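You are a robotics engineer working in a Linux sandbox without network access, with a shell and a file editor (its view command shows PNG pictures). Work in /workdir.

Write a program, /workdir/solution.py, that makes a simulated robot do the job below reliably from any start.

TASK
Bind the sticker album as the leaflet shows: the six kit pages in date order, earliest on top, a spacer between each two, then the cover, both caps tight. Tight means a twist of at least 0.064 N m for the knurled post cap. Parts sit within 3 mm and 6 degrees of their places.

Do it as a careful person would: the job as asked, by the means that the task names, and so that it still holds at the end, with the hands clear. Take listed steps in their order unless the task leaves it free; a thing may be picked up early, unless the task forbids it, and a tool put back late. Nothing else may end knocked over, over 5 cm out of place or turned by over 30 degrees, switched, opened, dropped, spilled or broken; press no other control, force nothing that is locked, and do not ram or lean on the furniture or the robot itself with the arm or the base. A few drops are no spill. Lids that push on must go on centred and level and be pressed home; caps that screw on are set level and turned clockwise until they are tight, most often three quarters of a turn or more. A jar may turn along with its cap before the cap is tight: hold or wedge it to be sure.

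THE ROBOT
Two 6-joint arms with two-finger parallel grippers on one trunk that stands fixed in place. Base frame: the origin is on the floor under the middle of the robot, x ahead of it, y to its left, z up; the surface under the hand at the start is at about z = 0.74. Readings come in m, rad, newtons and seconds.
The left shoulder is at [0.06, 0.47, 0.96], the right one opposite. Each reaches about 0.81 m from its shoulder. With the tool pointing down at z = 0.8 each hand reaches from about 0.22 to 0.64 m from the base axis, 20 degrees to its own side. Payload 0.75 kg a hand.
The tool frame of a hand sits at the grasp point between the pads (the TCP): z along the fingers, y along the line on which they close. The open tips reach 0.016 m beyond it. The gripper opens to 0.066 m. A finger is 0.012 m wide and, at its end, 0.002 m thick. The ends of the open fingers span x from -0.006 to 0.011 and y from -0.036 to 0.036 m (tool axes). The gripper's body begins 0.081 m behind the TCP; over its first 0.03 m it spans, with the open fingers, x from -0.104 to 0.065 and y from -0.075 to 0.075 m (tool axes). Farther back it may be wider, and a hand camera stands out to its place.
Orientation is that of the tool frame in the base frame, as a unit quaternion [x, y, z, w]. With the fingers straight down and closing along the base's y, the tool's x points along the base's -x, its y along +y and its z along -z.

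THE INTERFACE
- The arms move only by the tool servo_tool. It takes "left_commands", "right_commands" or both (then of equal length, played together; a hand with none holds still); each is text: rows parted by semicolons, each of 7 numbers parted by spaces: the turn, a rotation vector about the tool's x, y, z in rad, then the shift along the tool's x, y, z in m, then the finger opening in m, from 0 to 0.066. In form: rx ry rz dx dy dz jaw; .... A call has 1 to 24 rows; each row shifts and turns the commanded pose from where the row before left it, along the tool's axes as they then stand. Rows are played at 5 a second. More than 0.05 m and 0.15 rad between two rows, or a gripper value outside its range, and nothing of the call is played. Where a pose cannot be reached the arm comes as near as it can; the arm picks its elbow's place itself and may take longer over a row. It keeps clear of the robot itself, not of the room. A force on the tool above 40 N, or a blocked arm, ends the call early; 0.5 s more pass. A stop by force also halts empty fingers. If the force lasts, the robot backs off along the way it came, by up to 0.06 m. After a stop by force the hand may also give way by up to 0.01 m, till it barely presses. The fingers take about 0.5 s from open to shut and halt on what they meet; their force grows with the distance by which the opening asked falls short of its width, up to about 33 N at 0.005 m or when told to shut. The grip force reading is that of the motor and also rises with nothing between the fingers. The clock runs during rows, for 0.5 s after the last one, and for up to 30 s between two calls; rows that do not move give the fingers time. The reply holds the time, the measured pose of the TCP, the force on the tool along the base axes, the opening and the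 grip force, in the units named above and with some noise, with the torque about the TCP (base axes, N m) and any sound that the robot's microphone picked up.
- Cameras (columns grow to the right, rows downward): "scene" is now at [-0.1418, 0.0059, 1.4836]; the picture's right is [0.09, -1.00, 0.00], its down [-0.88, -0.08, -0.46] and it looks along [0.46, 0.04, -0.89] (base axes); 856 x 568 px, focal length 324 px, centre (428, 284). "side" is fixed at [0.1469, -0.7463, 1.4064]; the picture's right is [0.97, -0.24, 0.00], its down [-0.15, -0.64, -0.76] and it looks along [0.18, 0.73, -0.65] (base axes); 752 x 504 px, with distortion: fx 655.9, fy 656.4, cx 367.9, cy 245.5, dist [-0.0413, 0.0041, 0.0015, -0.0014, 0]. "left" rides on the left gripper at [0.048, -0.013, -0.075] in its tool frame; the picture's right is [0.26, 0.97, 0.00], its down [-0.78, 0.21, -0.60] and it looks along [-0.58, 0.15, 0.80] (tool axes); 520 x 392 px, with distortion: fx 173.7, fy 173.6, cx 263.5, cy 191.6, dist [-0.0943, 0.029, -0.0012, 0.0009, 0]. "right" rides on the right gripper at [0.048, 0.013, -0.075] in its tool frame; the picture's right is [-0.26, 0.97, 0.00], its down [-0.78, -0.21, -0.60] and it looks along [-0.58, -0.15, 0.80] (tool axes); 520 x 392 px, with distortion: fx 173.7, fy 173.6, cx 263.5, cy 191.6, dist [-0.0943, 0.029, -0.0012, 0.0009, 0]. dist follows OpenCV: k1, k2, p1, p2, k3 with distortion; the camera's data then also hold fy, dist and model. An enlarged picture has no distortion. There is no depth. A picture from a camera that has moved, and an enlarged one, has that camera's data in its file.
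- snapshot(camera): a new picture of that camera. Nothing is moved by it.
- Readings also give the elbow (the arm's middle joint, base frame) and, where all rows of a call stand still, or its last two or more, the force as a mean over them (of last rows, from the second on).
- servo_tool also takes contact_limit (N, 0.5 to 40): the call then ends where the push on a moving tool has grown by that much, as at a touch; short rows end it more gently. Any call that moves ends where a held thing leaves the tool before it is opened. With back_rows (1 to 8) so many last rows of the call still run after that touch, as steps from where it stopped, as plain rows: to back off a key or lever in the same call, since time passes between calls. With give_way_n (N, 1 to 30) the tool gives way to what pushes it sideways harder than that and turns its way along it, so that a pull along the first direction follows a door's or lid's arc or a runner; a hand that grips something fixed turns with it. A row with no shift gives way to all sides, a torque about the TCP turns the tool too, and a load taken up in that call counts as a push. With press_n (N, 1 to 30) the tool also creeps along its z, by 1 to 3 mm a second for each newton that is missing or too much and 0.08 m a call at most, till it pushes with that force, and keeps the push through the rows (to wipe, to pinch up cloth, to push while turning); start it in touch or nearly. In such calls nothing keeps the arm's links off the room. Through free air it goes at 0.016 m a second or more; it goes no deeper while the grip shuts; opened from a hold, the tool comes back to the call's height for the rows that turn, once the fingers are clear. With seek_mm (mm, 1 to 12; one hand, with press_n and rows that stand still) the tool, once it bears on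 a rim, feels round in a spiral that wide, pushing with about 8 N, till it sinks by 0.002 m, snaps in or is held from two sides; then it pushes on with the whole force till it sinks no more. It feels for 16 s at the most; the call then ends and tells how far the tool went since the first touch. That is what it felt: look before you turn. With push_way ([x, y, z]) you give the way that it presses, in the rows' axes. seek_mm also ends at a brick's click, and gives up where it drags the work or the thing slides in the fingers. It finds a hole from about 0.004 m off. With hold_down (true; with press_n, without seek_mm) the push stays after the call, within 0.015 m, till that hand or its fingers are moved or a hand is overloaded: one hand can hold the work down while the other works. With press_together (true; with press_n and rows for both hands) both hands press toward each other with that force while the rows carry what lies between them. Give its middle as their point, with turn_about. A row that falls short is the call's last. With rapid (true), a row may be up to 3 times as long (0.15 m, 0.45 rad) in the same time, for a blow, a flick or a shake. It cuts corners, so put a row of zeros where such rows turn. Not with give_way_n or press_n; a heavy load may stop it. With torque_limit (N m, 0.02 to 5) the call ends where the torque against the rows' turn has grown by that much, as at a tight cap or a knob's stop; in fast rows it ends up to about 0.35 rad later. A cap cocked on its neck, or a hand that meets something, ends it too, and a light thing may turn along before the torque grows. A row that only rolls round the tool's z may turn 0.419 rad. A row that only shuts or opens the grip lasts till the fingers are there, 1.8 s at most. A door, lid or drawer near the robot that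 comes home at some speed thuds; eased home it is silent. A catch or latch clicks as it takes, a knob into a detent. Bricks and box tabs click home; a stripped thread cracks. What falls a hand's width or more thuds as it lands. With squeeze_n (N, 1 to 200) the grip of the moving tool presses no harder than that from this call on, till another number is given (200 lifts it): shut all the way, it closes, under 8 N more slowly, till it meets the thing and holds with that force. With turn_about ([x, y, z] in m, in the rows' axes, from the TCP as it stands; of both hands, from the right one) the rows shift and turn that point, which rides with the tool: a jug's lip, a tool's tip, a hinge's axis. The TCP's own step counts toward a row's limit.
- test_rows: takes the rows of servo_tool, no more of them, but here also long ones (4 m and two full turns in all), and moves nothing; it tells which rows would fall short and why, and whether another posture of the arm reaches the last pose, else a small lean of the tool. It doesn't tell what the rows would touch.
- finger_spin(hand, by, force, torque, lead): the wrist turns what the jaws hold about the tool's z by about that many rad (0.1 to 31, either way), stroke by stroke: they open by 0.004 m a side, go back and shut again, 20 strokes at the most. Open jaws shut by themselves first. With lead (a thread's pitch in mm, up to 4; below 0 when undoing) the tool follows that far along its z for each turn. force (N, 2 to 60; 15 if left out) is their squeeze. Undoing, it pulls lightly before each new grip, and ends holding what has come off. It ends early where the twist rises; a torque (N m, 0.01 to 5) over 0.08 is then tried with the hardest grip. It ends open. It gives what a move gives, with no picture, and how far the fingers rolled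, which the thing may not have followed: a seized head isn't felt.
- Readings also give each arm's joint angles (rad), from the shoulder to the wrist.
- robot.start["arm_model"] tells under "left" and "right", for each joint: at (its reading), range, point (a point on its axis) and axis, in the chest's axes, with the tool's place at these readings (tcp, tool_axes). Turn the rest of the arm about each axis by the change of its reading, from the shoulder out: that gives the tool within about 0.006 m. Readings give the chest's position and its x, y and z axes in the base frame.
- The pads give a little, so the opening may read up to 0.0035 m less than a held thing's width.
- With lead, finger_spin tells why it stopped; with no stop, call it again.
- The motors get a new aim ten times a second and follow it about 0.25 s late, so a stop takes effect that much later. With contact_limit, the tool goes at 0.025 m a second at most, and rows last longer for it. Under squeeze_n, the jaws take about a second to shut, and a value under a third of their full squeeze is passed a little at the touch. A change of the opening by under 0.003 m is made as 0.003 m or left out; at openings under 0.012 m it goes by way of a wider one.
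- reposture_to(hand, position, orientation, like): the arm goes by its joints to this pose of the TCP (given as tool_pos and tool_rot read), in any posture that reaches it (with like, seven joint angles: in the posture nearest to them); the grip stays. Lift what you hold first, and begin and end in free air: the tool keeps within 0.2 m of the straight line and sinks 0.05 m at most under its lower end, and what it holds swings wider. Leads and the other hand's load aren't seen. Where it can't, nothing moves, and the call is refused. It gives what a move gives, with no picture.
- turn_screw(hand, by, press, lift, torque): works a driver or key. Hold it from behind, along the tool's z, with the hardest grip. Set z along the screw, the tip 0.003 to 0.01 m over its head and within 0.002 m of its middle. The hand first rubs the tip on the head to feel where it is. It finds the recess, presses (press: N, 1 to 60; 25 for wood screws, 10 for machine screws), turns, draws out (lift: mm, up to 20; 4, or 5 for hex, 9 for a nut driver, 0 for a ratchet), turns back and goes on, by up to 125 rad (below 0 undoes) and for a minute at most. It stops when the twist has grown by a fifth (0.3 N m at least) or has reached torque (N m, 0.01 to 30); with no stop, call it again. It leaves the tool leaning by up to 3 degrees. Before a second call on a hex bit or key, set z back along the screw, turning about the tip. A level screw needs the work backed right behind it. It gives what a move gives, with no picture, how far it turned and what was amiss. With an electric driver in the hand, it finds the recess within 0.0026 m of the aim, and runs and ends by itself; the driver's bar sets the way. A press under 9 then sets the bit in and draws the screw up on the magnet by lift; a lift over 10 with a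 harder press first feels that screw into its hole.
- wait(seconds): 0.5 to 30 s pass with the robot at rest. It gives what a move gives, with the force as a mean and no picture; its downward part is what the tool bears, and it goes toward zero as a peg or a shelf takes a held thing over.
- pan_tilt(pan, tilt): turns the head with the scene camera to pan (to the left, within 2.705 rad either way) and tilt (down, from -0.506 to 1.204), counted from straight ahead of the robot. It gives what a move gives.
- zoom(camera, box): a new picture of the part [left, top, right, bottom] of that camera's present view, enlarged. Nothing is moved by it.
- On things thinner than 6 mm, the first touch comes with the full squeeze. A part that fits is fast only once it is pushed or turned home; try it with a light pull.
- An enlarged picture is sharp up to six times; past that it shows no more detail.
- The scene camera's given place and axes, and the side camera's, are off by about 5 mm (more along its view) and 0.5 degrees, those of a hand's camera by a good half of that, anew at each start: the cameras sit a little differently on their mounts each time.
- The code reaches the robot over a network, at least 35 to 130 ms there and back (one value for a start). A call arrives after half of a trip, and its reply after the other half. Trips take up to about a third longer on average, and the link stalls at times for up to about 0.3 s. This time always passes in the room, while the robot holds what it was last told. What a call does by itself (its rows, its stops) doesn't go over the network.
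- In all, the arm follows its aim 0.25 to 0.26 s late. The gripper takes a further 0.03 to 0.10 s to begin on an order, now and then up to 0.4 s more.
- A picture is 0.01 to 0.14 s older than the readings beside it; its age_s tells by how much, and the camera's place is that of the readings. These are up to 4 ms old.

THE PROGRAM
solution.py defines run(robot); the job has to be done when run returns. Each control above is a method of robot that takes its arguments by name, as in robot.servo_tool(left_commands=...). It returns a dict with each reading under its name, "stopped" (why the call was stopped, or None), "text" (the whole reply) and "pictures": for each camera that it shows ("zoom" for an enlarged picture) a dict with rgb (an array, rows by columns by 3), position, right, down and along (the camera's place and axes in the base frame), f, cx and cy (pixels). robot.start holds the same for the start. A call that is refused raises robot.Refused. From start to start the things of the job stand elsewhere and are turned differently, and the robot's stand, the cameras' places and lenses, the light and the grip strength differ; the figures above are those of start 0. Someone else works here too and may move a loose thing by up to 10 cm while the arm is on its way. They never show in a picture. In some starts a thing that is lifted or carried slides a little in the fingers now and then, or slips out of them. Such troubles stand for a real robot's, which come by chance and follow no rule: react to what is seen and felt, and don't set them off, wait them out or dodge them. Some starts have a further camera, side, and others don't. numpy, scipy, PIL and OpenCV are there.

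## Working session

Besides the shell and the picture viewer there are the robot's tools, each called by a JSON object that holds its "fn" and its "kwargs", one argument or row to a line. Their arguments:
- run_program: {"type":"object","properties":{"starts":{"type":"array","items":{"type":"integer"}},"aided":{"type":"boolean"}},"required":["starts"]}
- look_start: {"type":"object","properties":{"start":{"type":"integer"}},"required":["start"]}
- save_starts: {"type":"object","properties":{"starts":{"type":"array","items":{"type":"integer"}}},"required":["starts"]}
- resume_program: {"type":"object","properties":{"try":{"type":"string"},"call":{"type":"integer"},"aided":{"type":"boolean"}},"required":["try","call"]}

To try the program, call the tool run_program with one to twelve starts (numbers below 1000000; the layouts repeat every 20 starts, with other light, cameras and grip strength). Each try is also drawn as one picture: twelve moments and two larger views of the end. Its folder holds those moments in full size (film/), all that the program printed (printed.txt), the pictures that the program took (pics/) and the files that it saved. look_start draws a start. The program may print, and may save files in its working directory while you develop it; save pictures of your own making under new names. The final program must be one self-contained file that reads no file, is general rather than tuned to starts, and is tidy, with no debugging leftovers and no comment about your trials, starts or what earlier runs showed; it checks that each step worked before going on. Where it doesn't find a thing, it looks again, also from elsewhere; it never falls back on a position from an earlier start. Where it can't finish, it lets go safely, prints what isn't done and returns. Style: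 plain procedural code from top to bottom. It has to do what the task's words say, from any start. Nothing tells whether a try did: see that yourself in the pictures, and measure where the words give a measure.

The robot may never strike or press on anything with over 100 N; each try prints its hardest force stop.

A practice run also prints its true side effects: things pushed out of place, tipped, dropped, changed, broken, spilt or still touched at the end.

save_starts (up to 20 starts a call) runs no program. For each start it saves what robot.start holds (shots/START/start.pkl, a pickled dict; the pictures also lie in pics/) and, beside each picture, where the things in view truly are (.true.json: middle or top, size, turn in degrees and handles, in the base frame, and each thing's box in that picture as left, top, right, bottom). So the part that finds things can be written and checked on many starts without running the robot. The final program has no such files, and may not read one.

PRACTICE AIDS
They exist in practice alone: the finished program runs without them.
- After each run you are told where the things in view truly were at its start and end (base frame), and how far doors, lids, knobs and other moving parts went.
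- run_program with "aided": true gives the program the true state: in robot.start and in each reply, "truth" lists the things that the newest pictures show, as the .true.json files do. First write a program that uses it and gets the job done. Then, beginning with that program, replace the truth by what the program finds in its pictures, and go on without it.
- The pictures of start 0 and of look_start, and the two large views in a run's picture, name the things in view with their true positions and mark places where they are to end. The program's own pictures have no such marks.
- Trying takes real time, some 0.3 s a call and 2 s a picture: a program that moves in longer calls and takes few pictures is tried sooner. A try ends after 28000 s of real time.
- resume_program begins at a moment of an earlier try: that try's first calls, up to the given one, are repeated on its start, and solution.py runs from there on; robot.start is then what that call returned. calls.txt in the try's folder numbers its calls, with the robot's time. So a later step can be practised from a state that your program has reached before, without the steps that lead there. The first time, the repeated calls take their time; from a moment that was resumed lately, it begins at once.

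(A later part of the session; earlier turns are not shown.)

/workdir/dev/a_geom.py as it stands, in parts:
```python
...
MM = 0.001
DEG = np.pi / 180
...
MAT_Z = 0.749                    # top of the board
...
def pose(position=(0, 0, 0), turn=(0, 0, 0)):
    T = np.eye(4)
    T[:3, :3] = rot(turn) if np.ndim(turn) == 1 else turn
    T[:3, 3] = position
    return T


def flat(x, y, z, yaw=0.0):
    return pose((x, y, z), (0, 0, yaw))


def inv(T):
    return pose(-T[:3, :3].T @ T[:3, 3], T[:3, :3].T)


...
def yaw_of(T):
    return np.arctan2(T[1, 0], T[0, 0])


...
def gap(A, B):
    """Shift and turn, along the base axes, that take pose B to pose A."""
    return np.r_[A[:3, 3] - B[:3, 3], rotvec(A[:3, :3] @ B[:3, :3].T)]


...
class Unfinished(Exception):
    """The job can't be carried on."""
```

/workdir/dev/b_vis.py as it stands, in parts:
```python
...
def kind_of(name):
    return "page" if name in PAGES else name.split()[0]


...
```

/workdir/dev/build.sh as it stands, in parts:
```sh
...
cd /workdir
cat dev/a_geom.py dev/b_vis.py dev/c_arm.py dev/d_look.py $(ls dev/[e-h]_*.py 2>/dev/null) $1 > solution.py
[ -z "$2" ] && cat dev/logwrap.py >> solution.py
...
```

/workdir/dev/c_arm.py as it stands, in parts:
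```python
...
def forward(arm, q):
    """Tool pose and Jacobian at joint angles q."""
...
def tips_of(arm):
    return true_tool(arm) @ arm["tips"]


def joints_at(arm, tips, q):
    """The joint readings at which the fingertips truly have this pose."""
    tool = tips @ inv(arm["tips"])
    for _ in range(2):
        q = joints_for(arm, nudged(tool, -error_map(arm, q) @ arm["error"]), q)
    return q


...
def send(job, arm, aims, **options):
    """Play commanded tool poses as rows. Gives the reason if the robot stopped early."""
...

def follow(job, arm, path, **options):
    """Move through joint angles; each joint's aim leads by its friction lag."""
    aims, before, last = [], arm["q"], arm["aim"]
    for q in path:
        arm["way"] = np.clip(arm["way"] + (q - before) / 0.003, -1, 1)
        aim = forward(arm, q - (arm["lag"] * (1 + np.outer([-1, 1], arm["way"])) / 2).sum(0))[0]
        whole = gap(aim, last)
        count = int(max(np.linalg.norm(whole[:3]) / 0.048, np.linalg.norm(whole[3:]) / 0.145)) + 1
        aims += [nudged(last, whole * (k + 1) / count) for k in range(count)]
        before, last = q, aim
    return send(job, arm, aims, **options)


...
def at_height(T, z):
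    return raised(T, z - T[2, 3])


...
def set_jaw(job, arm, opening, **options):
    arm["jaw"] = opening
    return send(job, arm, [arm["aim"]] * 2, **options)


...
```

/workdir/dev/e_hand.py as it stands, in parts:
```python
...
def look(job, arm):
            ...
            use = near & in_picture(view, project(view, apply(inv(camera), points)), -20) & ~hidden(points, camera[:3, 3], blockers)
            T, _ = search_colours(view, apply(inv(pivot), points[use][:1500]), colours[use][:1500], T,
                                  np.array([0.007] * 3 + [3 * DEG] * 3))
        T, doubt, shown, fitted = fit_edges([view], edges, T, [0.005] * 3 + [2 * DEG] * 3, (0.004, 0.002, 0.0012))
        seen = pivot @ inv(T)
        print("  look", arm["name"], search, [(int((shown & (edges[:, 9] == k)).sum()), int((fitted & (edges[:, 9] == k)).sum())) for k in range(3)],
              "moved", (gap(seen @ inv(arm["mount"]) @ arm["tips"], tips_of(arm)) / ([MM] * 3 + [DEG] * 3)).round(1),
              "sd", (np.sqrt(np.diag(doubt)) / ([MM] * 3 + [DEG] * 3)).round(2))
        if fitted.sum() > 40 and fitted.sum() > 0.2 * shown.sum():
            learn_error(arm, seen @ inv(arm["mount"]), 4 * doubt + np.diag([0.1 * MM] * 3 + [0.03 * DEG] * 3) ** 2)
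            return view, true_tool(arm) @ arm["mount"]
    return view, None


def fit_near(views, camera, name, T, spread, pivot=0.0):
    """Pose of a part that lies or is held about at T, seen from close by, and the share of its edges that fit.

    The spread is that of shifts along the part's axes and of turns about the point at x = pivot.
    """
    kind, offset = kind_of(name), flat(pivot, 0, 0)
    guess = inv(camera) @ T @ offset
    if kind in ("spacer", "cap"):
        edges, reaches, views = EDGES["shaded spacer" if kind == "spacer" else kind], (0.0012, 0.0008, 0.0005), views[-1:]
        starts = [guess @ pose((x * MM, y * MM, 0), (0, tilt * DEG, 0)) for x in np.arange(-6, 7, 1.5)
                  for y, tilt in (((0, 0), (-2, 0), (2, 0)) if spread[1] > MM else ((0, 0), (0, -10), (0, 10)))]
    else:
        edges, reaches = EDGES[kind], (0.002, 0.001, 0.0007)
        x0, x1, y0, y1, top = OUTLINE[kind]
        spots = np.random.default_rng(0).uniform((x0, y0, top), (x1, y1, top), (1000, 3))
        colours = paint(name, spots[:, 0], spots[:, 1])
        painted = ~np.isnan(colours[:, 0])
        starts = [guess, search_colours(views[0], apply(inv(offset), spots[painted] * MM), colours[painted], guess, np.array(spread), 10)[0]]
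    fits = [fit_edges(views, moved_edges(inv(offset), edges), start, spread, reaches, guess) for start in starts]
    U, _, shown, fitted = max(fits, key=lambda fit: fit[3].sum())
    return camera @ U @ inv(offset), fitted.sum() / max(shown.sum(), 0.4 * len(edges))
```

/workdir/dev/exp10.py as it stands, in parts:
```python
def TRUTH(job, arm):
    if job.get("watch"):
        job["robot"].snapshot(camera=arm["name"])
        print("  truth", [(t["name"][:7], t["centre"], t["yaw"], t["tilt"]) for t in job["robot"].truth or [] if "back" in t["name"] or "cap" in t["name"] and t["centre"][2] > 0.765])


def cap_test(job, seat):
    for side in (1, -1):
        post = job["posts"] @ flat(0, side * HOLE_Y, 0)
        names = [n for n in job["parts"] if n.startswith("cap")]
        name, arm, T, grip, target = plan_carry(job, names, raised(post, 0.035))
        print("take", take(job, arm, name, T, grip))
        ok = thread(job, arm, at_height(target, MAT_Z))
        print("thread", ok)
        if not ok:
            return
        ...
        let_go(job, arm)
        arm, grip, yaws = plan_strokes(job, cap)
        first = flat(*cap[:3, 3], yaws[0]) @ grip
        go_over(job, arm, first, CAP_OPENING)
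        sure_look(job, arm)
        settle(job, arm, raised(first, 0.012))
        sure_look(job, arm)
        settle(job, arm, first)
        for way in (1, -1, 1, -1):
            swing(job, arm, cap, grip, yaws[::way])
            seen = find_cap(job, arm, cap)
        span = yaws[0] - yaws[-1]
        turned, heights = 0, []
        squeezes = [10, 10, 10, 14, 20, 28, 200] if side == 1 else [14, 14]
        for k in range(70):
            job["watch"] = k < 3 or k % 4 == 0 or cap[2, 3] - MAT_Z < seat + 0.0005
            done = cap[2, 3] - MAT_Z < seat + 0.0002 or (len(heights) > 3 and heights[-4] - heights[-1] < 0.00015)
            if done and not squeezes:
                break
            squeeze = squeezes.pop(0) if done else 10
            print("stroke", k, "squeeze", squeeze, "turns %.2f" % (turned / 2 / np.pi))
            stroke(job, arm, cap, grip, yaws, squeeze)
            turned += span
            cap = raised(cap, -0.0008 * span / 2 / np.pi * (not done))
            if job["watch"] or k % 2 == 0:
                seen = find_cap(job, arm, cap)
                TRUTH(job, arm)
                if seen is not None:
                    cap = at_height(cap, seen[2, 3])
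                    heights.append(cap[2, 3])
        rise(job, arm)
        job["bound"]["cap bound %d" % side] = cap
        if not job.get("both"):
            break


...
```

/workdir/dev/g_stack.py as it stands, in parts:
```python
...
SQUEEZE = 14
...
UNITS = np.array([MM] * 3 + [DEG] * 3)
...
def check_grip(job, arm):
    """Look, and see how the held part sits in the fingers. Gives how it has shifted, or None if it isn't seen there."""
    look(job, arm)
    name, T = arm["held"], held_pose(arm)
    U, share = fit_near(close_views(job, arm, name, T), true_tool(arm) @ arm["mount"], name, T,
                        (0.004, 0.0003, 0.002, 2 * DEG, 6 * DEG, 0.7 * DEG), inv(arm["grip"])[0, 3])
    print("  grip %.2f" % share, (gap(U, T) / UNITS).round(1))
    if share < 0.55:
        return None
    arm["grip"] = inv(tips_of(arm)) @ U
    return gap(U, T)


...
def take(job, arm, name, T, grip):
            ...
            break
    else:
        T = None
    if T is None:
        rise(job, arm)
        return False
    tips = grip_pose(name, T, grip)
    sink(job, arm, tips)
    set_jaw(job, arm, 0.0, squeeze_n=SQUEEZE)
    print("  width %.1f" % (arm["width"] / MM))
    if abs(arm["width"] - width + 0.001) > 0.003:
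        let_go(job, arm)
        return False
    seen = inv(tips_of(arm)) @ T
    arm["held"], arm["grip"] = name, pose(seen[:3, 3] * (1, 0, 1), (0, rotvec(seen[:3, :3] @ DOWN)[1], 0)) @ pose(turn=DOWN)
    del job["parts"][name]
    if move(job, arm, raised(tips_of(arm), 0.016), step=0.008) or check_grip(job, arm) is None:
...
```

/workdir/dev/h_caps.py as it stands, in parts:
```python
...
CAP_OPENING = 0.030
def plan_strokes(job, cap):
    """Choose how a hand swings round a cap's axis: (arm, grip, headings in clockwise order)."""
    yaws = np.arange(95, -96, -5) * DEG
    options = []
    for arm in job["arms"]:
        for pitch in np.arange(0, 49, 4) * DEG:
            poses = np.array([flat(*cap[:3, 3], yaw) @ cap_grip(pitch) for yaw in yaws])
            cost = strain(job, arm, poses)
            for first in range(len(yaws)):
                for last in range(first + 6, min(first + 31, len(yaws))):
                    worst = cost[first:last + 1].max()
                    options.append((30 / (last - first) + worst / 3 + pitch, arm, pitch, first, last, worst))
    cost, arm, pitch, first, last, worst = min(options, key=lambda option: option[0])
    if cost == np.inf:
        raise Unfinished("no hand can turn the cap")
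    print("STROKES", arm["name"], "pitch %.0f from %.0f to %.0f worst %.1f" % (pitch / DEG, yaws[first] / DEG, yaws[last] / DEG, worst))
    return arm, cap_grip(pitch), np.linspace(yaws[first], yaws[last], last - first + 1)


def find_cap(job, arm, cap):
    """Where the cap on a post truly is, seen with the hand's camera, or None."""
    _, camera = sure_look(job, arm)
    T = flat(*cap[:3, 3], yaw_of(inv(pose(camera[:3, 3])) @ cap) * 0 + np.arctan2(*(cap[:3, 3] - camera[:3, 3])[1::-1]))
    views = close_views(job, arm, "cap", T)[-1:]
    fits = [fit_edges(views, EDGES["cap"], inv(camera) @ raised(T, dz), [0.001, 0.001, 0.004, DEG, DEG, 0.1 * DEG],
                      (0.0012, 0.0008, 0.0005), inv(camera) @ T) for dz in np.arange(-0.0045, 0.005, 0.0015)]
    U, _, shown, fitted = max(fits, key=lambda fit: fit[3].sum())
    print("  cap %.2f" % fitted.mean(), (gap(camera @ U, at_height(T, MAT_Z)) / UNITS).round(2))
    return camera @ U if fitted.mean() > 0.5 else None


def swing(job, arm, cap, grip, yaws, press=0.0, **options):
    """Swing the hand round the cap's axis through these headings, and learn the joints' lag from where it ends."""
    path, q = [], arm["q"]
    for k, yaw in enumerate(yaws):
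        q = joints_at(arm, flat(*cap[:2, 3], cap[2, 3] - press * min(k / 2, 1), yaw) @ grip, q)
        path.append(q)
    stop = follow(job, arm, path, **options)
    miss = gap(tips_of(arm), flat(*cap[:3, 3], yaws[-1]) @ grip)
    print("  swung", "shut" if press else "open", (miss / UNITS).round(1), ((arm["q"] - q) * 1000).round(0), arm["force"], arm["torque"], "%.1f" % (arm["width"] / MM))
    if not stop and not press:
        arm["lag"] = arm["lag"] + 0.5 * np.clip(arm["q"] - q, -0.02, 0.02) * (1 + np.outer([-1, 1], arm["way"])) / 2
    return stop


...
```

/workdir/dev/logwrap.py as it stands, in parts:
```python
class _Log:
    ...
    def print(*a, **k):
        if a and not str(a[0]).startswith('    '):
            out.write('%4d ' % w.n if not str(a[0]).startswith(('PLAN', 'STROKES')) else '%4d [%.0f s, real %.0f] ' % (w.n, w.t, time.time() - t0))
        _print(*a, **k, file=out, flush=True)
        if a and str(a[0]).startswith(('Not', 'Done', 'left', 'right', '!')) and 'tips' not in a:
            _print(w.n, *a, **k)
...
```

```bash
cd /workdir; python3 - <<'E'
def sub(path, a, b):
    s=open(path).read(); assert s.count(a)==1, (path,a,s.count(a)); open(path,'w').write(s.replace(a,b))
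sub('dev/a_geom.py','''    """The job can't be carried on."""
''','''    """The job can't be carried on."""


class Setback(Exception):
    """A step went wrong and has to be tried again."""
''')
sub('dev/c_arm.py','''def follow(job, arm, path, **options):
    """Move through joint angles; each joint's aim leads by its friction lag."""
    aims, before, last = [], arm["q"], arm["aim"]
    for q in path:
        arm["way"] = np.clip(arm["way"] + (q - before) / 0.003, -1, 1)
        aim = forward(arm, q - (arm["lag"] * (1 + np.outer([-1, 1], arm["way"])) / 2).sum(0))[0]
''','''def follow(job, arm, path, pushes=None, grip_first=False, **options):
    """Move through joint angles; each joint's aim leads by its friction lag, the tool's by the pushes."""
    if any(q[2] < 0.25 or (q < arm["range"][:, 0]).any() or (q > arm["range"][:, 1] + 0.02).any() for q in path):
        raise Setback("the %s arm does not reach there" % arm["name"])
    aims, before, last = [arm["aim"]] * grip_first, arm["q"], arm["aim"]
    for number, q in enumerate(path):
        arm["way"] = np.clip(arm["way"] + (q - before) / 0.003, -1, 1)
        aim = forward(arm, q - (arm["lag"] * (1 + np.outer([-1, 1], arm["way"])) / 2).sum(0))[0]
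        if pushes is not None:
            aim[:3, 3] += pushes[number]
''')
sub('dev/g_stack.py','set_jaw(job, arm, 0.0, squeeze_n=SQUEEZE)','set_jaw(job, arm, 0.0, squeeze_n=200 if kind_of(name) == "cap" else SQUEEZE)')
sub('dev/g_stack.py','''                        (0.004, 0.0003, 0.002, 2 * DEG, 6 * DEG, 0.7 * DEG), inv''','''                        (0.004, 0.0003, 0.002, *((0.5 * DEG, DEG) if kind_of(name) == "cap" else (2 * DEG, 6 * DEG)), 0.7 * DEG), inv''')
sub('dev/e_hand.py','if fitted.sum() > 40 and fitted.sum() > 0.2 * shown.sum():','if fitted.sum() > 0.2 * shown.sum() + 20 or fitted.sum() > 0.5 * shown.sum() + 5:')
sub('dev/e_hand.py','''((0, 0), (0, -10), (0, 10)))]''','''((0, 0), (0, -1.7 * spread[4] / DEG), (0, 1.7 * spread[4] / DEG)))]''')
s=open('dev/h_caps.py').read()
s=s.replace("np.linspace(yaws[first], yaws[last], last - first + 1)","np.linspace(yaws[first], yaws[last], (last - first) * 2 // 3 + 2)")
s=s.replace("yaw_of(inv(pose(camera[:3, 3])) @ cap) * 0 + ","")
s=s[:s.index('def swing')]+'''def arc(arm, cap, grip, yaws):
    """Joint angles that swing the hand round the cap's axis through these headings."""
    path = [arm["q"]]
    for yaw in yaws:
        path.append(joints_at(arm, flat(*cap[:3, 3], yaw) @ grip, path[-1]))
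    return path[1:]


def report(what, arm, T, q):
    print("  " + what, (gap(tips_of(arm), T) / UNITS).round(1), ((arm["q"] - q) * 1000).round(0), arm["force"], arm["torque"], "%.1f" % (arm["width"] / MM))


def swing_open(job, arm, cap, grip, yaws):
    """Swing the open hand round the cap, and learn the joints' lag from where it ends."""
    arm["jaw"] = CAP_OPENING
    path = arc(arm, cap, grip, yaws[1:])
    if not follow(job, arm, path, grip_first=True):
        arm["lag"] = arm["lag"] + 0.3 * np.clip(arm["q"] - path[-1], -0.02, 0.02) * (1 + np.outer([-1, 1], arm["way"])) / 2
    report("open", arm, flat(*cap[:3, 3], yaws[-1]) @ grip, path[-1])


def stroke(job, arm, cap, grip, yaws, squeeze):
    """Grip the cap and turn it clockwise, pressing the album down into its stops all the while."""
    arm["jaw"] = 0.0
    send(job, arm, [arm["aim"]], squeeze_n=squeeze)
    start = flat(*cap[:3, 3], yaws[0])
    report("shut", arm, start @ grip, arm["q"])
    held = inv(start) @ tips_of(arm)
    held[1, 3] = 0
    path = arc(arm, cap, held, yaws)
    inward = job["back"][:3, :3] @ (-0.4, -0.4 * np.sign((inv(job["back"]) @ cap)[1, 3]), -1)
    shares = np.r_[0.7, np.ones(len(path)), 0]
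    follow(job, arm, [path[0], *path, path[-1]], np.outer(shares, inward * job.get("press", 0.008)))
    report("turned", arm, flat(*cap[:3, 3], yaws[-1]) @ held, path[-1])
    TRUTH(job, arm)
    swing_open(job, arm, cap, grip, yaws[::-1])
'''
open('dev/h_caps.py','w').write(s)
s=open('dev/exp10.py').read()
s=s.replace("for side in (1, -1):","for side in (-1,) if job['board'][1, 3] < -0.05 or job['board'][1, 3] > 0.05 else (1,):")
s=s.replace('''        for way in (1, -1, 1, -1):
            swing(job, arm, cap, grip, yaws[::way])
            seen = find_cap(job, arm, cap)''','''        for way in (1, -1):
            swing_open(job, arm, cap, grip, yaws[::way])
            seen = find_cap(job, arm, cap)
        cap = at_height(cap, seen[2, 3])''')
s=s.replace("[10, 10, 10, 14, 20, 28, 200] if side == 1 else [14, 14]","[10, 10, 10, 14, 14, 20, 20, 28, 200]")
s=s.replace("k < 3 or k % 4 == 0 or cap[2, 3] - MAT_Z < seat + 0.0005","k < 3 or k % 2 == 0 or cap[2, 3] - MAT_Z < 0.031")
s=s.replace("(len(heights) > 3 and heights[-4] - heights[-1] < 0.00015)","(len(heights) > 4 and heights[-1] < MAT_Z + 0.0305 and heights[-4] - heights[-1] < 0.0002) or len(squeezes) < 9")
s=s.replace('''                if seen is not None:
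''','''                if seen is None or seen[2, 3] > cap[2, 3] + 0.0015:
                    print("Not found or lifted")
                    break
                else:
''')
open('dev/exp10.py','w').write(s)
E
dev/build.sh dev/exp10.py
```

```text
1418 solution.py
```

{"fn": "run_program", "kwargs": {
  "starts": [6,0,8,18],
  "aided": true
}}

```text
start 6: the program ran to its end; ended at 30 s after 19 calls; force stops 0; side effects: none; picture: runs/018_start6/film.png
truly, at the start (base frame, m): green winter kit page middle [0.441, 0.15, 0.759], turned -90.0 degrees; spacer strip middle [0.29, 0.23, 0.758], turned -90.0 degrees; purple moon kit page middle [0.441, -0.29, 0.759], turned -90.0 degrees; spacer strip middle [0.29, 0.14, 0.758], turned -90.0 degrees; orange pumpkin kit page middle [0.441, -0.026, 0.759], turned -90.0 degrees; spacer strip middle [0.29, 0.05, 0.758], turned -90.0 degrees; brown acorn kit page middle [0.441, 0.238, 0.759], turned -90.0 degrees; spacer strip middle [0.29, -0.28, 0.758], turned -90.0 degrees; blue school kit page middle [0.441, -0.378, 0.759], turned -90.0 degrees; spacer strip middle [0.29, -0.37, 0.758], turned -90.0 degrees; red apple kit page middle [0.441, 0.062, 0.759], turned -90.0 degrees; album front cover middle [0.447, -0.202, 0.757], turned -90.0 degrees; knurled post cap middle [0.285, -0.079, 0.756], turned 90.0 degrees; knurled post cap middle [0.285, -0.149, 0.756], turned 90.0 degrees; album board middle [0.39, -0.07, 0.748], turned -90.0 degrees; album back cover middle [0.44, -0.114, 0.769], turned -90.0 degrees
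truly, at the end (base frame, m): green winter kit page middle [0.441, 0.15, 0.759], turned -90.0 degrees; spacer strip middle [0.29, 0.23, 0.758], turned -90.0 degrees; purple moon kit page middle [0.441, -0.29, 0.759], turned -90.0 degrees; spacer strip middle [0.29, 0.14, 0.758], turned -90.0 degrees; orange pumpkin kit page middle [0.441, -0.026, 0.759], turned -90.0 degrees; spacer strip middle [0.29, 0.05, 0.758], turned -90.0 degrees; brown acorn kit page middle [0.441, 0.238, 0.759], turned -90.0 degrees; spacer strip middle [0.29, -0.28, 0.758], turned -90.0 degrees; blue school kit page middle [0.441, -0.378, 0.759], turned -90.0 degrees; spacer strip middle [0.29, -0.37, 0.758], turned -90.0 degrees; red apple kit page middle [0.441, 0.062, 0.759], turned -90.0 degrees; album front cover middle [0.447, -0.202, 0.757], turned -90.0 degrees; knurled post cap middle [0.293, -0.001, 0.756], turned 86.0 degrees; knurled post cap middle [0.285, -0.149, 0.756], turned 90.0 degrees; album board middle [0.39, -0.07, 0.748], turned -90.0 degrees; album back cover middle [0.44, -0.114, 0.769], turned -90.0 degrees
Traceback (most recent call last):
  File "solution.py", line 1412, in run
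    _run(w)
    ~~~~^^^
  File "solution.py", line 1375, in run
    cap_test(job, 0.020)
    ~~~~~~~~^^^^^^^^^^^^
  File "solution.py", line 1321, in cap_test
    ok = thread(job, arm, at_height(target, MAT_Z))
  File "solution.py", line 1145, in thread
    if move(job, arm, at_height(held_pose(arm), over[2, 3]) @ inv(arm["grip"]), over @ inv(arm["grip"])):
                                ~~~~~~~~~^^^^^
  File "solution.py", line 988, in held_pose
    return tips_of(arm) @ arm["grip"]
                          ~~~^^^^^^^^
KeyError: 'grip'

start 0: the program ran to its end; ended at 268 s after 152 calls; force stops 0; side effects: none; picture: runs/018_start0/film.png
truly, at the start (base frame, m): green winter kit page middle [0.441, 0.2, 0.759], turned -90.0 degrees; spacer strip middle [0.29, 0.28, 0.758], turned -90.0 degrees; purple moon kit page middle [0.441, -0.24, 0.759], turned -90.0 degrees; spacer strip middle [0.29, 0.19, 0.758], turned -90.0 degrees; orange pumpkin kit page middle [0.441, 0.024, 0.759], turned -90.0 degrees; spacer strip middle [0.29, 0.1, 0.758], turned -90.0 degrees; brown acorn kit page middle [0.441, 0.288, 0.759], turned -90.0 degrees; spacer strip middle [0.29, -0.23, 0.758], turned -90.0 degrees; blue school kit page middle [0.441, -0.328, 0.759], turned -90.0 degrees; spacer strip middle [0.29, -0.32, 0.758], turned -90.0 degrees; red apple kit page middle [0.441, 0.112, 0.759], turned -90.0 degrees; album front cover middle [0.447, -0.152, 0.757], turned -90.0 degrees; knurled post cap middle [0.285, -0.029, 0.756], turned 90.0 degrees; knurled post cap middle [0.285, -0.099, 0.756], turned 90.0 degrees; album back cover middle [0.44, -0.064, 0.769], turned -90.0 degrees; album board middle [0.39, -0.02, 0.748], turned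 -90.0 degrees
truly, at the end (base frame, m): green winter kit page middle [0.441, 0.2, 0.759], turned -90.0 degrees; spacer strip middle [0.29, 0.28, 0.758], turned -90.0 degrees; purple moon kit page middle [0.441, -0.24, 0.759], turned -90.0 degrees; spacer strip middle [0.29, 0.19, 0.758], turned -90.0 degrees; orange pumpkin kit page middle [0.441, 0.024, 0.759], turned -90.0 degrees; spacer strip middle [0.29, 0.1, 0.758], turned -90.0 degrees; brown acorn kit page middle [0.441, 0.288, 0.759], turned -90.0 degrees; spacer strip middle [0.29, -0.23, 0.758], turned -90.0 degrees; blue school kit page middle [0.441, -0.328, 0.759], turned -90.0 degrees; spacer strip middle [0.29, -0.32, 0.758], turned -90.0 degrees; red apple kit page middle [0.441, 0.112, 0.759], turned -90.0 degrees; album front cover middle [0.447, -0.152, 0.757], turned -90.0 degrees; knurled post cap middle [0.511, -0.049, 0.789], turned 35.0 degrees; knurled post cap middle [0.285, -0.099, 0.756], turned 90.0 degrees; album back cover middle [0.43, -0.04, 0.771], turned -110.0 degrees; album leaflet middle [0.672, -0.023, 0.873], turned -90.0 degrees
151 Not found or lifted

start 8: the program ran to its end; ended at 178 s after 153 calls; force stops 0; side effects: album nut is still touched; picture: runs/018_start8/film.png
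truly, at the start (base frame, m): green winter kit page middle [0.491, 0.2, 0.759], turned -90.0 degrees; spacer strip middle [0.34, 0.28, 0.758], turned -90.0 degrees; purple moon kit page middle [0.491, -0.24, 0.759], turned -90.0 degrees; spacer strip middle [0.34, 0.19, 0.758], turned -90.0 degrees; orange pumpkin kit page middle [0.491, 0.024, 0.759], turned -90.0 degrees; spacer strip middle [0.34, 0.1, 0.758], turned -90.0 degrees; brown acorn kit page middle [0.491, 0.288, 0.759], turned -90.0 degrees; spacer strip middle [0.34, -0.23, 0.758], turned -90.0 degrees; blue school kit page middle [0.491, -0.328, 0.759], turned -90.0 degrees; spacer strip middle [0.34, -0.32, 0.758], turned -90.0 degrees; red apple kit page middle [0.491, 0.112, 0.759], turned -90.0 degrees; album front cover middle [0.497, -0.152, 0.757], turned -90.0 degrees; knurled post cap middle [0.335, -0.029, 0.756], turned 90.0 degrees; knurled post cap middle [0.335, -0.099, 0.756], turned 90.0 degrees; album board middle [0.44, -0.02, 0.748], turned -90.0 degrees; album back cover middle [0.49, -0.064, 0.769], turned -90.0 degrees
truly, at the end (base frame, m): green winter kit page middle [0.491, 0.2, 0.759], turned -90.0 degrees; spacer strip middle [0.34, 0.28, 0.758], turned -90.0 degrees; purple moon kit page middle [0.491, -0.24, 0.759], turned -90.0 degrees; spacer strip middle [0.34, 0.19, 0.758], turned -90.0 degrees; orange pumpkin kit page middle [0.491, 0.024, 0.759], turned -90.0 degrees; spacer strip middle [0.34, 0.1, 0.758], turned -90.0 degrees; brown acorn kit page middle [0.491, 0.288, 0.759], turned -90.0 degrees; spacer strip middle [0.34, -0.23, 0.758], turned -90.0 degrees; blue school kit page middle [0.491, -0.328, 0.759], turned -90.0 degrees; spacer strip middle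 [0.34, -0.32, 0.758], turned -90.0 degrees; red apple kit page middle [0.491, 0.112, 0.759], turned -90.0 degrees; album front cover middle [0.497, -0.152, 0.757], turned -90.0 degrees; knurled post cap middle [0.57, -0.048, 0.795], turned 119.0 degrees; knurled post cap middle [0.335, -0.099, 0.756], turned 90.0 degrees; album back cover middle [0.491, -0.063, 0.769], turned -90.0 degrees; album board middle [0.44, -0.02, 0.748], turned -90.0 degrees

start 18: the program ran to its end; ended at 127 s after 103 calls; force stops 0; side effects: album nut is still touched; picture: runs/018_start18/film.png
truly, at the start (base frame, m): green winter kit page middle [0.541, 0.3, 0.759], turned -90.0 degrees; spacer strip middle [0.39, 0.38, 0.758], turned -90.0 degrees; purple moon kit page middle [0.541, -0.14, 0.759], turned -90.0 degrees; spacer strip middle [0.39, 0.29, 0.758], turned -90.0 degrees; orange pumpkin kit page middle [0.541, 0.124, 0.759], turned -90.0 degrees; spacer strip middle [0.39, 0.2, 0.758], turned -90.0 degrees; brown acorn kit page middle [0.541, 0.388, 0.759], turned -90.0 degrees; spacer strip middle [0.39, -0.13, 0.758], turned -90.0 degrees; blue school kit page middle [0.541, -0.228, 0.759], turned -90.0 degrees; spacer strip middle [0.39, -0.22, 0.758], turned -90.0 degrees; red apple kit page middle [0.541, 0.212, 0.759], turned -90.0 degrees; album front cover middle [0.547, -0.052, 0.757], turned -90.0 degrees; knurled post cap middle [0.385, 0.071, 0.756], turned 90.0 degrees; knurled post cap middle [0.385, 0.001, 0.756], turned 90.0 degrees; album board middle [0.49, 0.08, 0.748], turned -90.0 degrees; album back cover middle [0.54, 0.036, 0.769], turned -90.0 degrees
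truly, at the end (base frame, m): green winter kit page middle [0.54, 0.3, 0.759], turned -90.0 degrees; spacer strip middle [0.389, 0.38, 0.758], turned -90.0 degrees; purple moon kit page middle [0.541, -0.14, 0.759], turned -90.0 degrees; spacer strip middle [0.389, 0.29, 0.758], turned -90.0 degrees; orange pumpkin kit page middle [0.541, 0.124, 0.759], turned -90.0 degrees; spacer strip middle [0.39, 0.2, 0.758], turned -90.0 degrees; brown acorn kit page middle [0.54, 0.388, 0.759], turned -90.0 degrees; spacer strip middle [0.39, -0.13, 0.758], turned -90.0 degrees; blue school kit page middle [0.541, -0.228, 0.759], turned -90.0 degrees; spacer strip middle [0.39, -0.22, 0.758], turned -90.0 degrees; red apple kit page middle [0.541, 0.212, 0.759], turned -90.0 degrees; album front cover middle [0.544, -0.049, 0.757], turned -82.0 degrees; knurled post cap middle [0.385, 0.071, 0.756], turned 90.0 degrees; knurled post cap middle [0.622, 0.019, 0.799], turned 29.0 degrees; album back cover middle [0.542, 0.023, 0.774], turned -80.0 degrees; album board middle [0.49, 0.08, 0.748], turned -90.0 degrees
```

```bash
cd /workdir; echo == 0; grep -vE 'look |lined|grip ' runs/018_start0/debug.txt | sed -n '10,200p' | sed -e "s/  truth //; s/'knurled', //; s/'album b', //" | cut -c1-140
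```

```text
== 0
  20   width 14.8
  23 take True
  47 TAP cap 0 0 0.0045 [ 0.2  0.2 35.2  0.2 -0.1  0.3] [-0.2  0.4 34.8  0.1  0.2  0.2] [-3.1 -3.3  1.9]
  47 thread True
  49 [59 s, real 110] STROKES right pitch 32 from 95 to -10 worst 0.5
  55   open [ 1.5 -1.6 -0.  -0.1  0.1 -0.1] [-4.  1. -2.  2.  1. -5.] [-3.9 -4.6  0.2] [ 0.03 -0.02  0.03] 28.9
  57   cap 0.78 [-0.28  0.21 35.25 -0.1   0.26 -0.  ]
  58   open [ 1.5 -0.7  0.6  0.3 -0.1 -0.1] [-3. -1.  2.  5. -3. -5.] [-6.1 -3.1  1.8] [ 0.04 -0.06 -0.02] 28.9
  60   cap 0.78 [-0.2   0.28 34.62 -0.1   0.07  0.  ]
  60 stroke 0 squeeze 10 turns 0.00
  61   shut [ 1.6 -0.4  0.4  0.4  0.   0.4] [0. 0. 0. 0. 0. 0.] [-4.7 -2.4  1.9] [ 0.01  0.   -0.05] 15.6
  62   turned [ 0.  -0.6 -0.5  0.1  0.1 -0.3] [-1.  1. -1.  1.  2.  4.] [-4.3 -6.3 -0.1] [ 0.08 -0.05  0.07] 15.6
  63 [([0.519, -0.045, 0.791], -60.0, 0), ([0.44, -0.064, 0.769], -90.0, 0)]
  64   open [ 0.5 -1.9  0.8  0.2 -0.  -0. ] [-4. -6. 11.  6. -4. -8.] [-5.4 -4.2  0. ] [-0.03 -0.05 -0.02] 30.4
  66   cap 0.78 [-0.15 -0.34 34.26 -0.03  0.    0.  ]
  67 [([0.519, -0.045, 0.791], -60.0, 0), ([0.44, -0.064, 0.769], -90.0, 0)]
  67 stroke 1 squeeze 10 turns 0.29
  68   shut [ 0.3 -1.5  1.3  0.2  0.1  0.6] [0. 0. 0. 0. 0. 0.] [-4.7 -1.1  2. ] [ 0.07  0.02 -0.01] 15.2
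  69   turned [-0.1 -1.2 -0.8  0.2  0.1 -0.5] [-1. -1.  5.  1. -1.  9.] [-5.  -5.5  0.5] [ 0.09 -0.06  0.05] 15.2
  70 [([0.519, -0.046, 0.792], -162.0, 1), ([0.44, -0.064, 0.77], -90.0, 1)]
  71   open [-0.1 -0.3 -0.1  0.1 -0.1  0.1] [-1. -2.  5.  2. -3. -6.] [-5.2 -3.8  0.5] [ 0.   -0.05 -0.01] 30.4
  73   cap 0.81 [-0.14 -0.5  34.08  0.05  0.02 -0.  ]
  74 [([0.519, -0.045, 0.791], -162.0, 0), ([0.44, -0.064, 0.769], -90.0, 0)]
  74 stroke 2 squeeze 10 turns 0.58
  75   shut [ 0.4  0.7  0.7  0.4 -0.2  0.5] [0. 0. 0. 0. 0. 0.] [-4.  -2.5  1. ] [ 0.06 -0.17 -0.07] 15.2
  76   turned [ 0.7 -0.4 -0.4  0.  -0.  -0.5] [-1.  4. -7.  0.  6.  5.] [-3.2 -6.2  0.5] [ 0.06 -0.06  0.07] 15.2
  77 [([0.519, -0.045, 0.791], 95.0, 0), ([0.44, -0.064, 0.769], -90.0, 0)]
  78   open [ 0.9 -1.   1.3  0.2  0.1 -0.2] [-3. -2.  1.  3.  2. -1.] [-4.9 -3.2  1.6] [-0.04 -0.08 -0.06] 30.0
  80   cap 0.81 [ 0.12 -0.25 33.95 -0.08  0.06 -0.  ]
  81 [([0.519, -0.045, 0.79], 95.0, 0), ([0.44, -0.064, 0.769], -90.0, 0)]
  81 stroke 3 squeeze 10 turns 0.88
  82   shut [ 1.3 -0.8  1.6  0.1  0.   0.1] [0. 0. 0. 0. 0. 0.] [-5.3 -3.2  2.1] [0.06 0.03 0.  ] 15.6
  83   turned [ 0.5 -0.5 -0.6 -0.1  0.2 -0.4] [ -1.   6. -12.   4.  10.  -1.] [-4.5 -5.5  0.9] [ 0.03 -0.08  0.04] 15.6
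  84   open [ 0.3  0.2  0.9  0.1 -0.2  0.1] [-0. -1.  1.  2. -1. -4.] [-5.4 -3.5  0.2] [ 0.01 -0.05 -0.04] 30.4
  84 stroke 4 squeeze 10 turns 1.17
  85   shut [ 0.5 -0.5  0.8  0.  -0.   0.5] [0. 0. 0. 0. 0. 0.] [-2.  -1.5  0.4] [-0.06  0.06  0.04] 15.6
  86   turned [ 0.3 -1.  -0.3 -0.   0.1 -0.7] [-1.  4. -7.  1.  9.  7.] [-4.8 -4.4  0.2] [ 0.09 -0.1   0.07] 15.6
  87 [([0.519, -0.045, 0.791], -109.0, 0), ([0.44, -0.064, 0.769], -90.0, 0)]
  88   open [-0.6 -0.9  0.7  0.1 -0.2 -0. ] [-0. -9. 16.  2. -9. -6.] [-6.2 -3.8  0.3] [ 0.   -0.06 -0.06] 30.4
  90   cap 0.86 [-0.06 -0.38 33.49 -0.04  0.04 -0.  ]
  91 [([0.519, -0.045, 0.79], -109.0, 0), ([0.44, -0.064, 0.769], -90.0, 0)]
  91 stroke 5 squeeze 10 turns 1.46
  92   shut [-0.2 -0.7  1.3  0.1  0.   0.3] [0. 0. 0. 0. 0. 0.] [-5.7 -3.3  0.4] [ 0.08 -0.14 -0.08] 15.2
  93   turned [ 0.6 -1.2 -0.3  0.1  0.  -0.5] [-2.  1. -1. -0.  3.  7.] [-4.8 -5.1 -0.2] [ 0.04 -0.06  0.06] 15.2
  94   open [ 0.8  0.1  0.3 -0.   0.2  0. ] [ -1.   5. -12.  -1.   9.   4.] [-5.1 -2.9  0.3] [-0.03 -0.08 -0.04] 30.0
  94 stroke 6 squeeze 10 turns 1.75
  95   shut [1.2 1.  0.8 0.4 0.2 0.2] [0. 0. 0. 0. 0. 0.] [-6.4 -4.4  3.9] [ 0.05 -0.01 -0.03] 15.6
  96   turned [ 0.6 -0.9 -0.3  0.1  0.  -0.5] [-1.  2. -3.  0.  4.  5.] [-4.1 -5.2  0.1] [ 0.05 -0.05  0.05] 15.6
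  97 [([0.519, -0.045, 0.79], 43.0, 1), ([0.44, -0.064, 0.769], -90.0, 0)]
  98   open [ 0.6 -1.2 -0.4  0.1 -0.1 -0. ] [-2. -1.  4.  2. -3. -5.] [-5.6 -3.2  0.3] [-0.01 -0.1  -0.01] 30.4
 100   cap 0.84 [ 0.36 -0.34 33.   -0.05  0.1  -0.  ]
 101 [([0.519, -0.045, 0.79], 43.0, 0), ([0.44, -0.064, 0.769], -90.0, 0)]
 101 stroke 7 squeeze 10 turns 2.04
 102   shut [ 0.8  0.2 -0.4  0.2  0.2  0.2] [0. 0. 0. 0. 0. 0.] [-0.9 -0.4  3.6] [ 0.08 -0.01 -0.01] 15.6
 103   turned [ 0.6 -1.1 -0.4  0.1  0.  -0.4] [-2.  1. -0.  0.  1.  4.] [-3.8 -6.   1.2] [ 0.06 -0.09  0.08] 15.6
 104   open [-0.3  0.7  0.8 -0.   0.1 -0.3] [ 1. -1. -0. -1. -0.  8.] [-5.8 -3.4  1.5] [ 0.03 -0.03 -0.05] 29.6
 104 stroke 8 squeeze 10 turns 2.33
 105   shut [0.1 0.6 1.9 0.2 0.1 0.3] [0. 0. 0. 0. 0. 0.] [-1.4 -1.4  0.4] [-0.06  0.03  0.1 ] 15.2
 106   turned [ 0.3 -0.9 -0.3  0.   0.2 -0.6] [-2.  4. -8.  5.  9.  2.] [-5.2 -5.9 -1. ] [ 0.09 -0.08  0.13] 15.2
 107 [([0.519, -0.045, 0.792], -164.0, 1), ([0.44, -0.064, 0.771], -90.0, 1)]
 108   open [ 0.5 -1.7  0.1  0.1  0.2 -0.1] [-4. -1.  3.  3.  1. -3.] [-5.8 -3.8  1.4] [-0.01 -0.03 -0.03] 30.0
 110   cap 0.86 [-0.42 -0.19 32.81  0.11  0.01 -0.  ]
 111 [([0.519, -0.045, 0.789], -164.0, 0), ([0.44, -0.064, 0.769], -90.0, 0)]
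 111 stroke 9 squeeze 10 turns 2.62
 112   shut [ 1.1 -0.1  0.5  0.4  0.1  0.5] [0. 0. 0. 0. 0. 0.] [2.3 0.  4.5] [-0.06  0.08  0.07] 15.6
 113   turned [ 0.4 -0.5 -0.5  0.2  0.1 -0.7] [-1.  4. -8.  2.  7.  8.] [-4.5 -5.9  0.9] [ 0.02 -0.01  0.06] 15.2
 114   open [ 0.2 -0.5  1.1  0.1 -0.  -0.2] [-1. -4.  5.  1. -2.  0.] [-5.6 -3.6  0.7] [-0.01 -0.1  -0.02] 30.4
 114 stroke 10 squeeze 10 turns 2.92
 115   shut [ 0.7 -0.2  1.   0.1  0.   0.2] [0. 0. 0. 0. 0. 0.] [-4.8 -1.9  3.5] [ 0.05 -0.03 -0.03] 15.6
 116   turned [ 1.  -0.9 -0.2  0.2 -0.3 -0.5] [-1. -0.  2. -5. -2. 13.] [-4.4 -6.1 -0.2] [ 0.1  -0.06  0.04] 15.6
 117 [([0.519, -0.046, 0.79], -13.0, 0), ([0.44, -0.064, 0.77], -90.0, 0)]
 118   open [ 0.5  0.1  0.5 -0.3  0.   0.1] [  1.   4. -12.  -7.   9.   7.] [-6.7 -3.8  0.7] [-0.02 -0.07 -0.07] 29.6
 120   cap 0.84 [-0.06  0.07 32.2  -0.05 -0.03 -0.  ]
 121 [([0.519, -0.045, 0.789], -13.0, 0), ([0.44, -0.064, 0.769], -90.0, 0)]
 121 stroke 11 squeeze 10 turns 3.21
 122   shut [ 1.   0.1  1.  -0.1  0.1  0.6] [0. 0. 0. 0. 0. 0.] [-8.2 -4.3  1.8] [ 0.01  0.   -0.03] 15.2
 123   turned [ 0.2 -0.8  0.1  0.4  0.2 -0.5] [-3. -2.  3.  5. -2.  5.] [-5.4 -5.4 -0.5] [ 0.09 -0.05  0.09] 15.2
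 124   open [-0.3 -0.6  0.4  0.1 -0.4 -0.1] [  0.  -9.  18.   2. -14.  -7.] [-6.1 -2.8  0.8] [-0.06 -0.09 -0.06] 30.0
 124 stroke 12 squeeze 10 turns 3.50
 125   shut [ 0.4 -1.   0.9  0.1 -0.   0.2] [0. 0. 0. 0. 0. 0.] [-6.3 -4.9  1.6] [-0.02 -0.09 -0.02] 15.2
 126   turned [ 0.1 -1.  -0.4  0.1 -0.1 -0.7] [-0.  1.  0. -3.  3. 13.] [-4.8 -5.1  0.2] [ 0.11 -0.04  0.09] 15.2
 127 [([0.519, -0.046, 0.791], 142.0, 1), ([0.44, -0.064, 0.771], -90.0, 1)]
 128   open [ 1.1 -0.7  0.8  0.   0.1  0.1] [-3.  3. -7.  0.  7. -0.] [-5.4 -3.4  1.2] [-0.06 -0.07 -0.02] 30.4
 130   cap 0.84 [ 0.15  0.05 31.8   0.13 -0.11 -0.  ]
 131 [([0.519, -0.045, 0.788], 142.0, 0), ([0.44, -0.064, 0.769], -90.0, 0)]
 131 stroke 13 squeeze 10 turns 3.79
 132   shut [1.4 0.4 0.3 0.4 0.2 0.2] [0. 0. 0. 0. 0. 0.] [-3.9 -2.   3.5] [ 0.08 -0.02 -0.01] 15.6
 133   turned [ 0.4 -0.8 -0.9 -0.   0.  -0.5] [-1.  4. -5. -1.  5.  7.] [-5.  -4.7 -0.3] [ 0.11 -0.03  0.1 ] 15.2
 134   open [ 0.2 -0.7 -1.1  0.1 -0.1 -0.3] [ -1.  -4.  13.   3. -12.  -3.] [-5.5 -4.1  1.5] [-0.02 -0.1   0.01] 30.0
 134 stroke 14 squeeze 10 turns 4.08
 135   shut [ 0.4  0.2 -0.6  0.1  0.2  0.4] [0. 0. 0. 0. 0. 0.] [-2.8 -0.4  1.4] [ 0.05 -0.1  -0.02] 15.6
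 136   turned [-0.5 -1.5 -2.3 -0.1  0.1 -0.6] [ 0.  4.  0. -3.  4. 11.] [-4.5 -5.6 -0.3] [ 0.08 -0.05  0.11] 15.2
 137 [([0.519, -0.046, 0.789], 55.0, 1), ([0.439, -0.062, 0.771], -92.0, 1)]
 138   open [ 0.5 -0.7  0.   0.3 -0.  -0. ] [-2. -2.  5.  6. -4. -7.] [-5.4 -4.1  1.1] [ 0.01 -0.01 -0.07] 30.4
 140   cap 0.84 [-0.85 -0.3  31.78  0.2   1.06 -0.  ]
 141 [([0.519, -0.046, 0.788], 55.0, 1), ([0.439, -0.062, 0.771], -92.0, 1)]
 141 stroke 15 squeeze 10 turns 4.38
 142   shut [ 0.6 -0.5  0.6  0.1  0.1  0.5] [0. 0. 0. 0. 0. 0.] [-5.1 -2.2  0.9] [ 0.07  0.04 -0.03] 15.6
 143   turned [ 0.6 -1.  -1.  -0.2  0.1 -0.5] [ -1.   6. -10.   0.  10.   3.] [-4.2 -6.1 -0.7] [ 0.06 -0.04  0.04] 14.8
 144   open [-0.5  0.1  0.1 -0.1  0.1  0.2] [ 1.  1. -2. -1.  3. -0.] [-6.  -3.6  1.5] [ 0.   -0.05 -0.04] 29.6
 144 stroke 16 squeeze 10 turns 4.67
 145   shut [0.1 0.2 0.6 0.2 0.  0.6] [0. 0. 0. 0. 0. 0.] [0.3 0.5 1.6] [-0.05  0.08  0.06] 15.6
 146   turned [ 2.3 -3.8 -1.6 -0.4  0.2 -0.7] [-6.  7. -9.  0. 11. -0.] [-2.8 -5.   0.1] [ 0.08 -0.01  0.08] 13.3
 147 [([0.51, -0.047, 0.791], 36.0, 5), ([0.429, -0.04, 0.773], -110.0, 5)]
 148   open [-0.5 -0.4 -0.2 -0.1 -0.1  0. ] [ 0. -3.  6. -1. -3. -2.] [-4.3 -2.8  0.6] [ 0.01 -0.07 -0.05] 30.4
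 150   cap 0.19 [-0.19 -0.06 36.02 -0.94 -0.58 -0.  ]
 151 [([0.511, -0.049, 0.789], 35.0, 3), ([0.43, -0.04, 0.771], -110.0, 3)]
 151 Not found or lifted
END sim 268 real 500
```

```bash
cd /workdir; for s in 8 18; do echo == $s; grep -E 'TAP|lined True|thread|PLAN' runs/018_start$s/debug.txt | cut -c1-150; done; tail -8 runs/018_start6/debug.txt | cut -c1-200
```

```text
== 8
  12 [11 s, real 32] PLAN cap 0 right cost 2.4 x 2 pitch 27 direct yaws 15 45
  40   lined True [-0.5  0.1 -2.6  0.1  0.3  0. ]
  43   lined True [-0.9  0.5  1.  -0.1  0.2  0.2]
  46 TAP cap 0 0 0.0045 [-1.1  1.7 39.1  0.4  0.1  0.1] [-1.6  1.5 39.   0.5  0.1  0.1] [-6.5 -4.8  5.6]
  49 TAP cap 0 0 0.0065 [ 0.5  2.9 39.2  0.7 -0.4  0.2] [ 0.2  2.7 38.8  0.7 -0.5  0.2] [-7.  -5.2  4.2]
  56   lined True [-0.1 -0.4 -1.5  0.  -0.1 -0. ]
  59 TAP cap 0 1 0.0045 [ 0.8  1.4 39.3  0.5 -0.3  0.1] [ 0.5  1.4 39.1  0.5 -0.2  0.2] [-6.5 -4.9  3.9]
  62 TAP cap 0 1 0.0065 [ 2.8  2.8 39.2  0.5 -0.7  0.2] [ 2.6  2.9 39.   0.6 -0.7  0.2] [0.1 0.4 2.6]
  69   lined True [-0.   0.5  1.4  0.2 -0.1 -0.1]
  72 TAP cap 0 2 0.0045 [-0.3  1.9 39.3  0.2 -0.1  0.1] [-0.8  1.7 38.9  0.4 -0.1  0.2] [-4.8 -5.1  4.1]
  75 TAP cap 0 2 0.0065 [ 0.4  2.5 39.   0.3 -0.4  0.2] [ 0.4  2.4 39.   0.4 -0.5  0.3] [-4.4 -2.3  4.1]
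  83   lined True [-0.4 -0.2  0.7  0.1  0.1  0.1]
  86 TAP cap 0 3 0.0045 [-0.1  0.8 38.8  0.1 -0.   0.3] [-0.7  0.8 38.9  0.3  0.   0.3] [-7.3 -5.7  6.2]
  89 TAP cap 0 3 0.0065 [ 0.7  1.5 38.8  0.1 -0.3  0.3] [ 0.3  1.4 38.8  0.3 -0.1  0.4] [-6.3 -4.8  7.9]
  96   lined True [ 0.1 -0.3 -0.5  0.1  0.   0. ]
  99 TAP cap 0 4 0.0045 [ 0.8 -0.  39.   0.2 -0.2 -0. ] [ 0.3 -0.1 39.1  0.3 -0.1 -0. ] [ 0.1 -0.8  4.7]
 102 TAP cap 0 4 0.0065 [ 1.2  1.1 38.8  0.4 -0.3  0.1] [ 0.9  1.  38.9  0.4 -0.3  0.1] [-1.6 -3.2  3.9]
 108   lined True [-0.3  0.8  1.6  0.3 -0.4  0.1]
 116   lined True [-0.1  0.1  0.3  0.4 -0.2  0. ]
 119 TAP cap 0 5 0.0045 [ 1.   0.8 39.1  0.3 -0.4 -0.1] [ 0.7  0.8 39.2  0.5 -0.3  0. ] [-0.7 -1.6  1.8]
 122 TAP cap 0 5 0.0065 [ 1.4  1.4 39.   0.5 -0.4  0.2] [ 1.   1.5 38.8  0.6 -0.4  0.3] [-6.1 -5.1  2. ]
 131   lined True [ 0.2 -0.2 -0.9  0.2  0.   0. ]
 134 TAP cap 0 6 0.0045 [ 0.7  0.3 39.   0.3 -0.2 -0.1] [ 0.3  0.4 38.9  0.3 -0.2  0. ] [-2.1 -2.7  4.8]
 137 TAP cap 0 6 0.0065 [ 1.7  1.1 38.9  0.3 -0.5 -0. ] [ 1.   1.  38.8  0.4 -0.5 -0. ] [-6.6 -5.   4.6]
 147   lined True [-0.6 -0.   1.2  0.2 -0.1  0.1]
 150 TAP cap 0 7 0.0045 [ 1.6  2.6 39.1  0.4 -0.4 -0.2] [ 0.9  2.5 39.1  0.6 -0.3 -0. ] [-4.3 -4.7  2. ]
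 153 TAP cap 0 7 0.0065 [ 2.2  3.5 38.8  0.9 -0.9  0.4] [ 2.   3.5 38.6  0.9 -1.   0.4] [-0.8  0.9 11.5]
 153 thread False
== 18
  12 [10 s, real 31] PLAN cap 1 left cost 6.4 x 4 pitch 45 direct yaws 0 -45
  36   lined True [ 1.3 -1.5 -0.1 -2.5 -1.4  0. ]
  40   lined True [ 1.  -0.7  0.5 -1.7 -1.2  0.2]
  47   lined True [-0.4  0.2  2.6  0.9  0.1 -0.1]
  50 TAP cap 1 0 0.0045 [-0.4 -0.8 38.5  0.2 -0.1 -0.1] [ 0.6 -1.2 37.9  0.6  0.3 -0. ] [-6.4  5.9  5.3]
  53 TAP cap 1 0 0.0065 [ 2.5 -3.1 37.9 -0.5 -0.1 -0. ] [ 2.7 -3.  38.   0.8  0.7  0. ] [-2.5  0.9  6.8]
  63   lined True [ 1.1 -0.1  0.8 -0.1 -0.4  0.1]
  66 TAP cap 1 1 0.0045 [ 0.  -0.3 38.5 -0.1 -0.1  0.1] [ 0.9 -0.3 38.2  0.3 -0.   0. ] [-4.8  3.9  2.3]
  69 TAP cap 1 1 0.0065 [ 1.5 -2.2 38.  -0.8 -0.6  0.1] [ 1.4 -1.7 38.2  0.4 -0.1  0.2] [ 3.2 -2.4  9.9]
  74   lined True [ 1.  -0.8 -1.7 -0.6 -0.6  0. ]
  84   lined True [-0.9  0.6  1.  -0.9 -1.6 -0.1]
  87 TAP cap 1 2 0.0045 [ 0.3 -1.3 38.3 -0.1 -0.1  0.1] [ 1.5 -1.5 37.9  0.2  0.2  0. ] [-6.1  5.8  2.8]
  90 TAP cap 1 2 0.0065 [ 2.1 -3.  37.9 -0.6 -0.2  0. ] [ 2.4 -2.5 38.2  1.   0.3  0. ] [ 2.8 -2.3 10.1]
 103 thread False
  12 cap score 0.57620823
  12     cover [ 129. -132.    8.] [-0.  0.  0.];  12     spacer 0 [-99.9 210.    8. ] [   0.    0. -180.];  12     spacer 1 [-99.9 300.    8. ] [ -0.  -0. 180.];  12     spacer 2 [ -99.9 -209.9    8.
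  12 [11 s, real 33] PLAN cap 1 right cost 0.2 x 1 pitch 6 direct yaws 90 30
  15   look right True [(321, 182), (38, 33), (216, 121)] moved [ 0.6  6.6 -0.4 -0.2  1.1 -1.7] sd [0.07 0.08 0.12 0.03 0.03 0.02]
  17   look right False [(289, 128), (24, 21), (197, 106)] moved [ 0.7 -0.   0.  -0.1 -0.2 -0.1] sd [0.06 0.05 0.07 0.02 0.03 0.02]
  18   lying cap 1 0.11 [-5.6  0.9  0.7  0.7 -0.2 -0. ]
  19 take False
END sim 30 real 53
```

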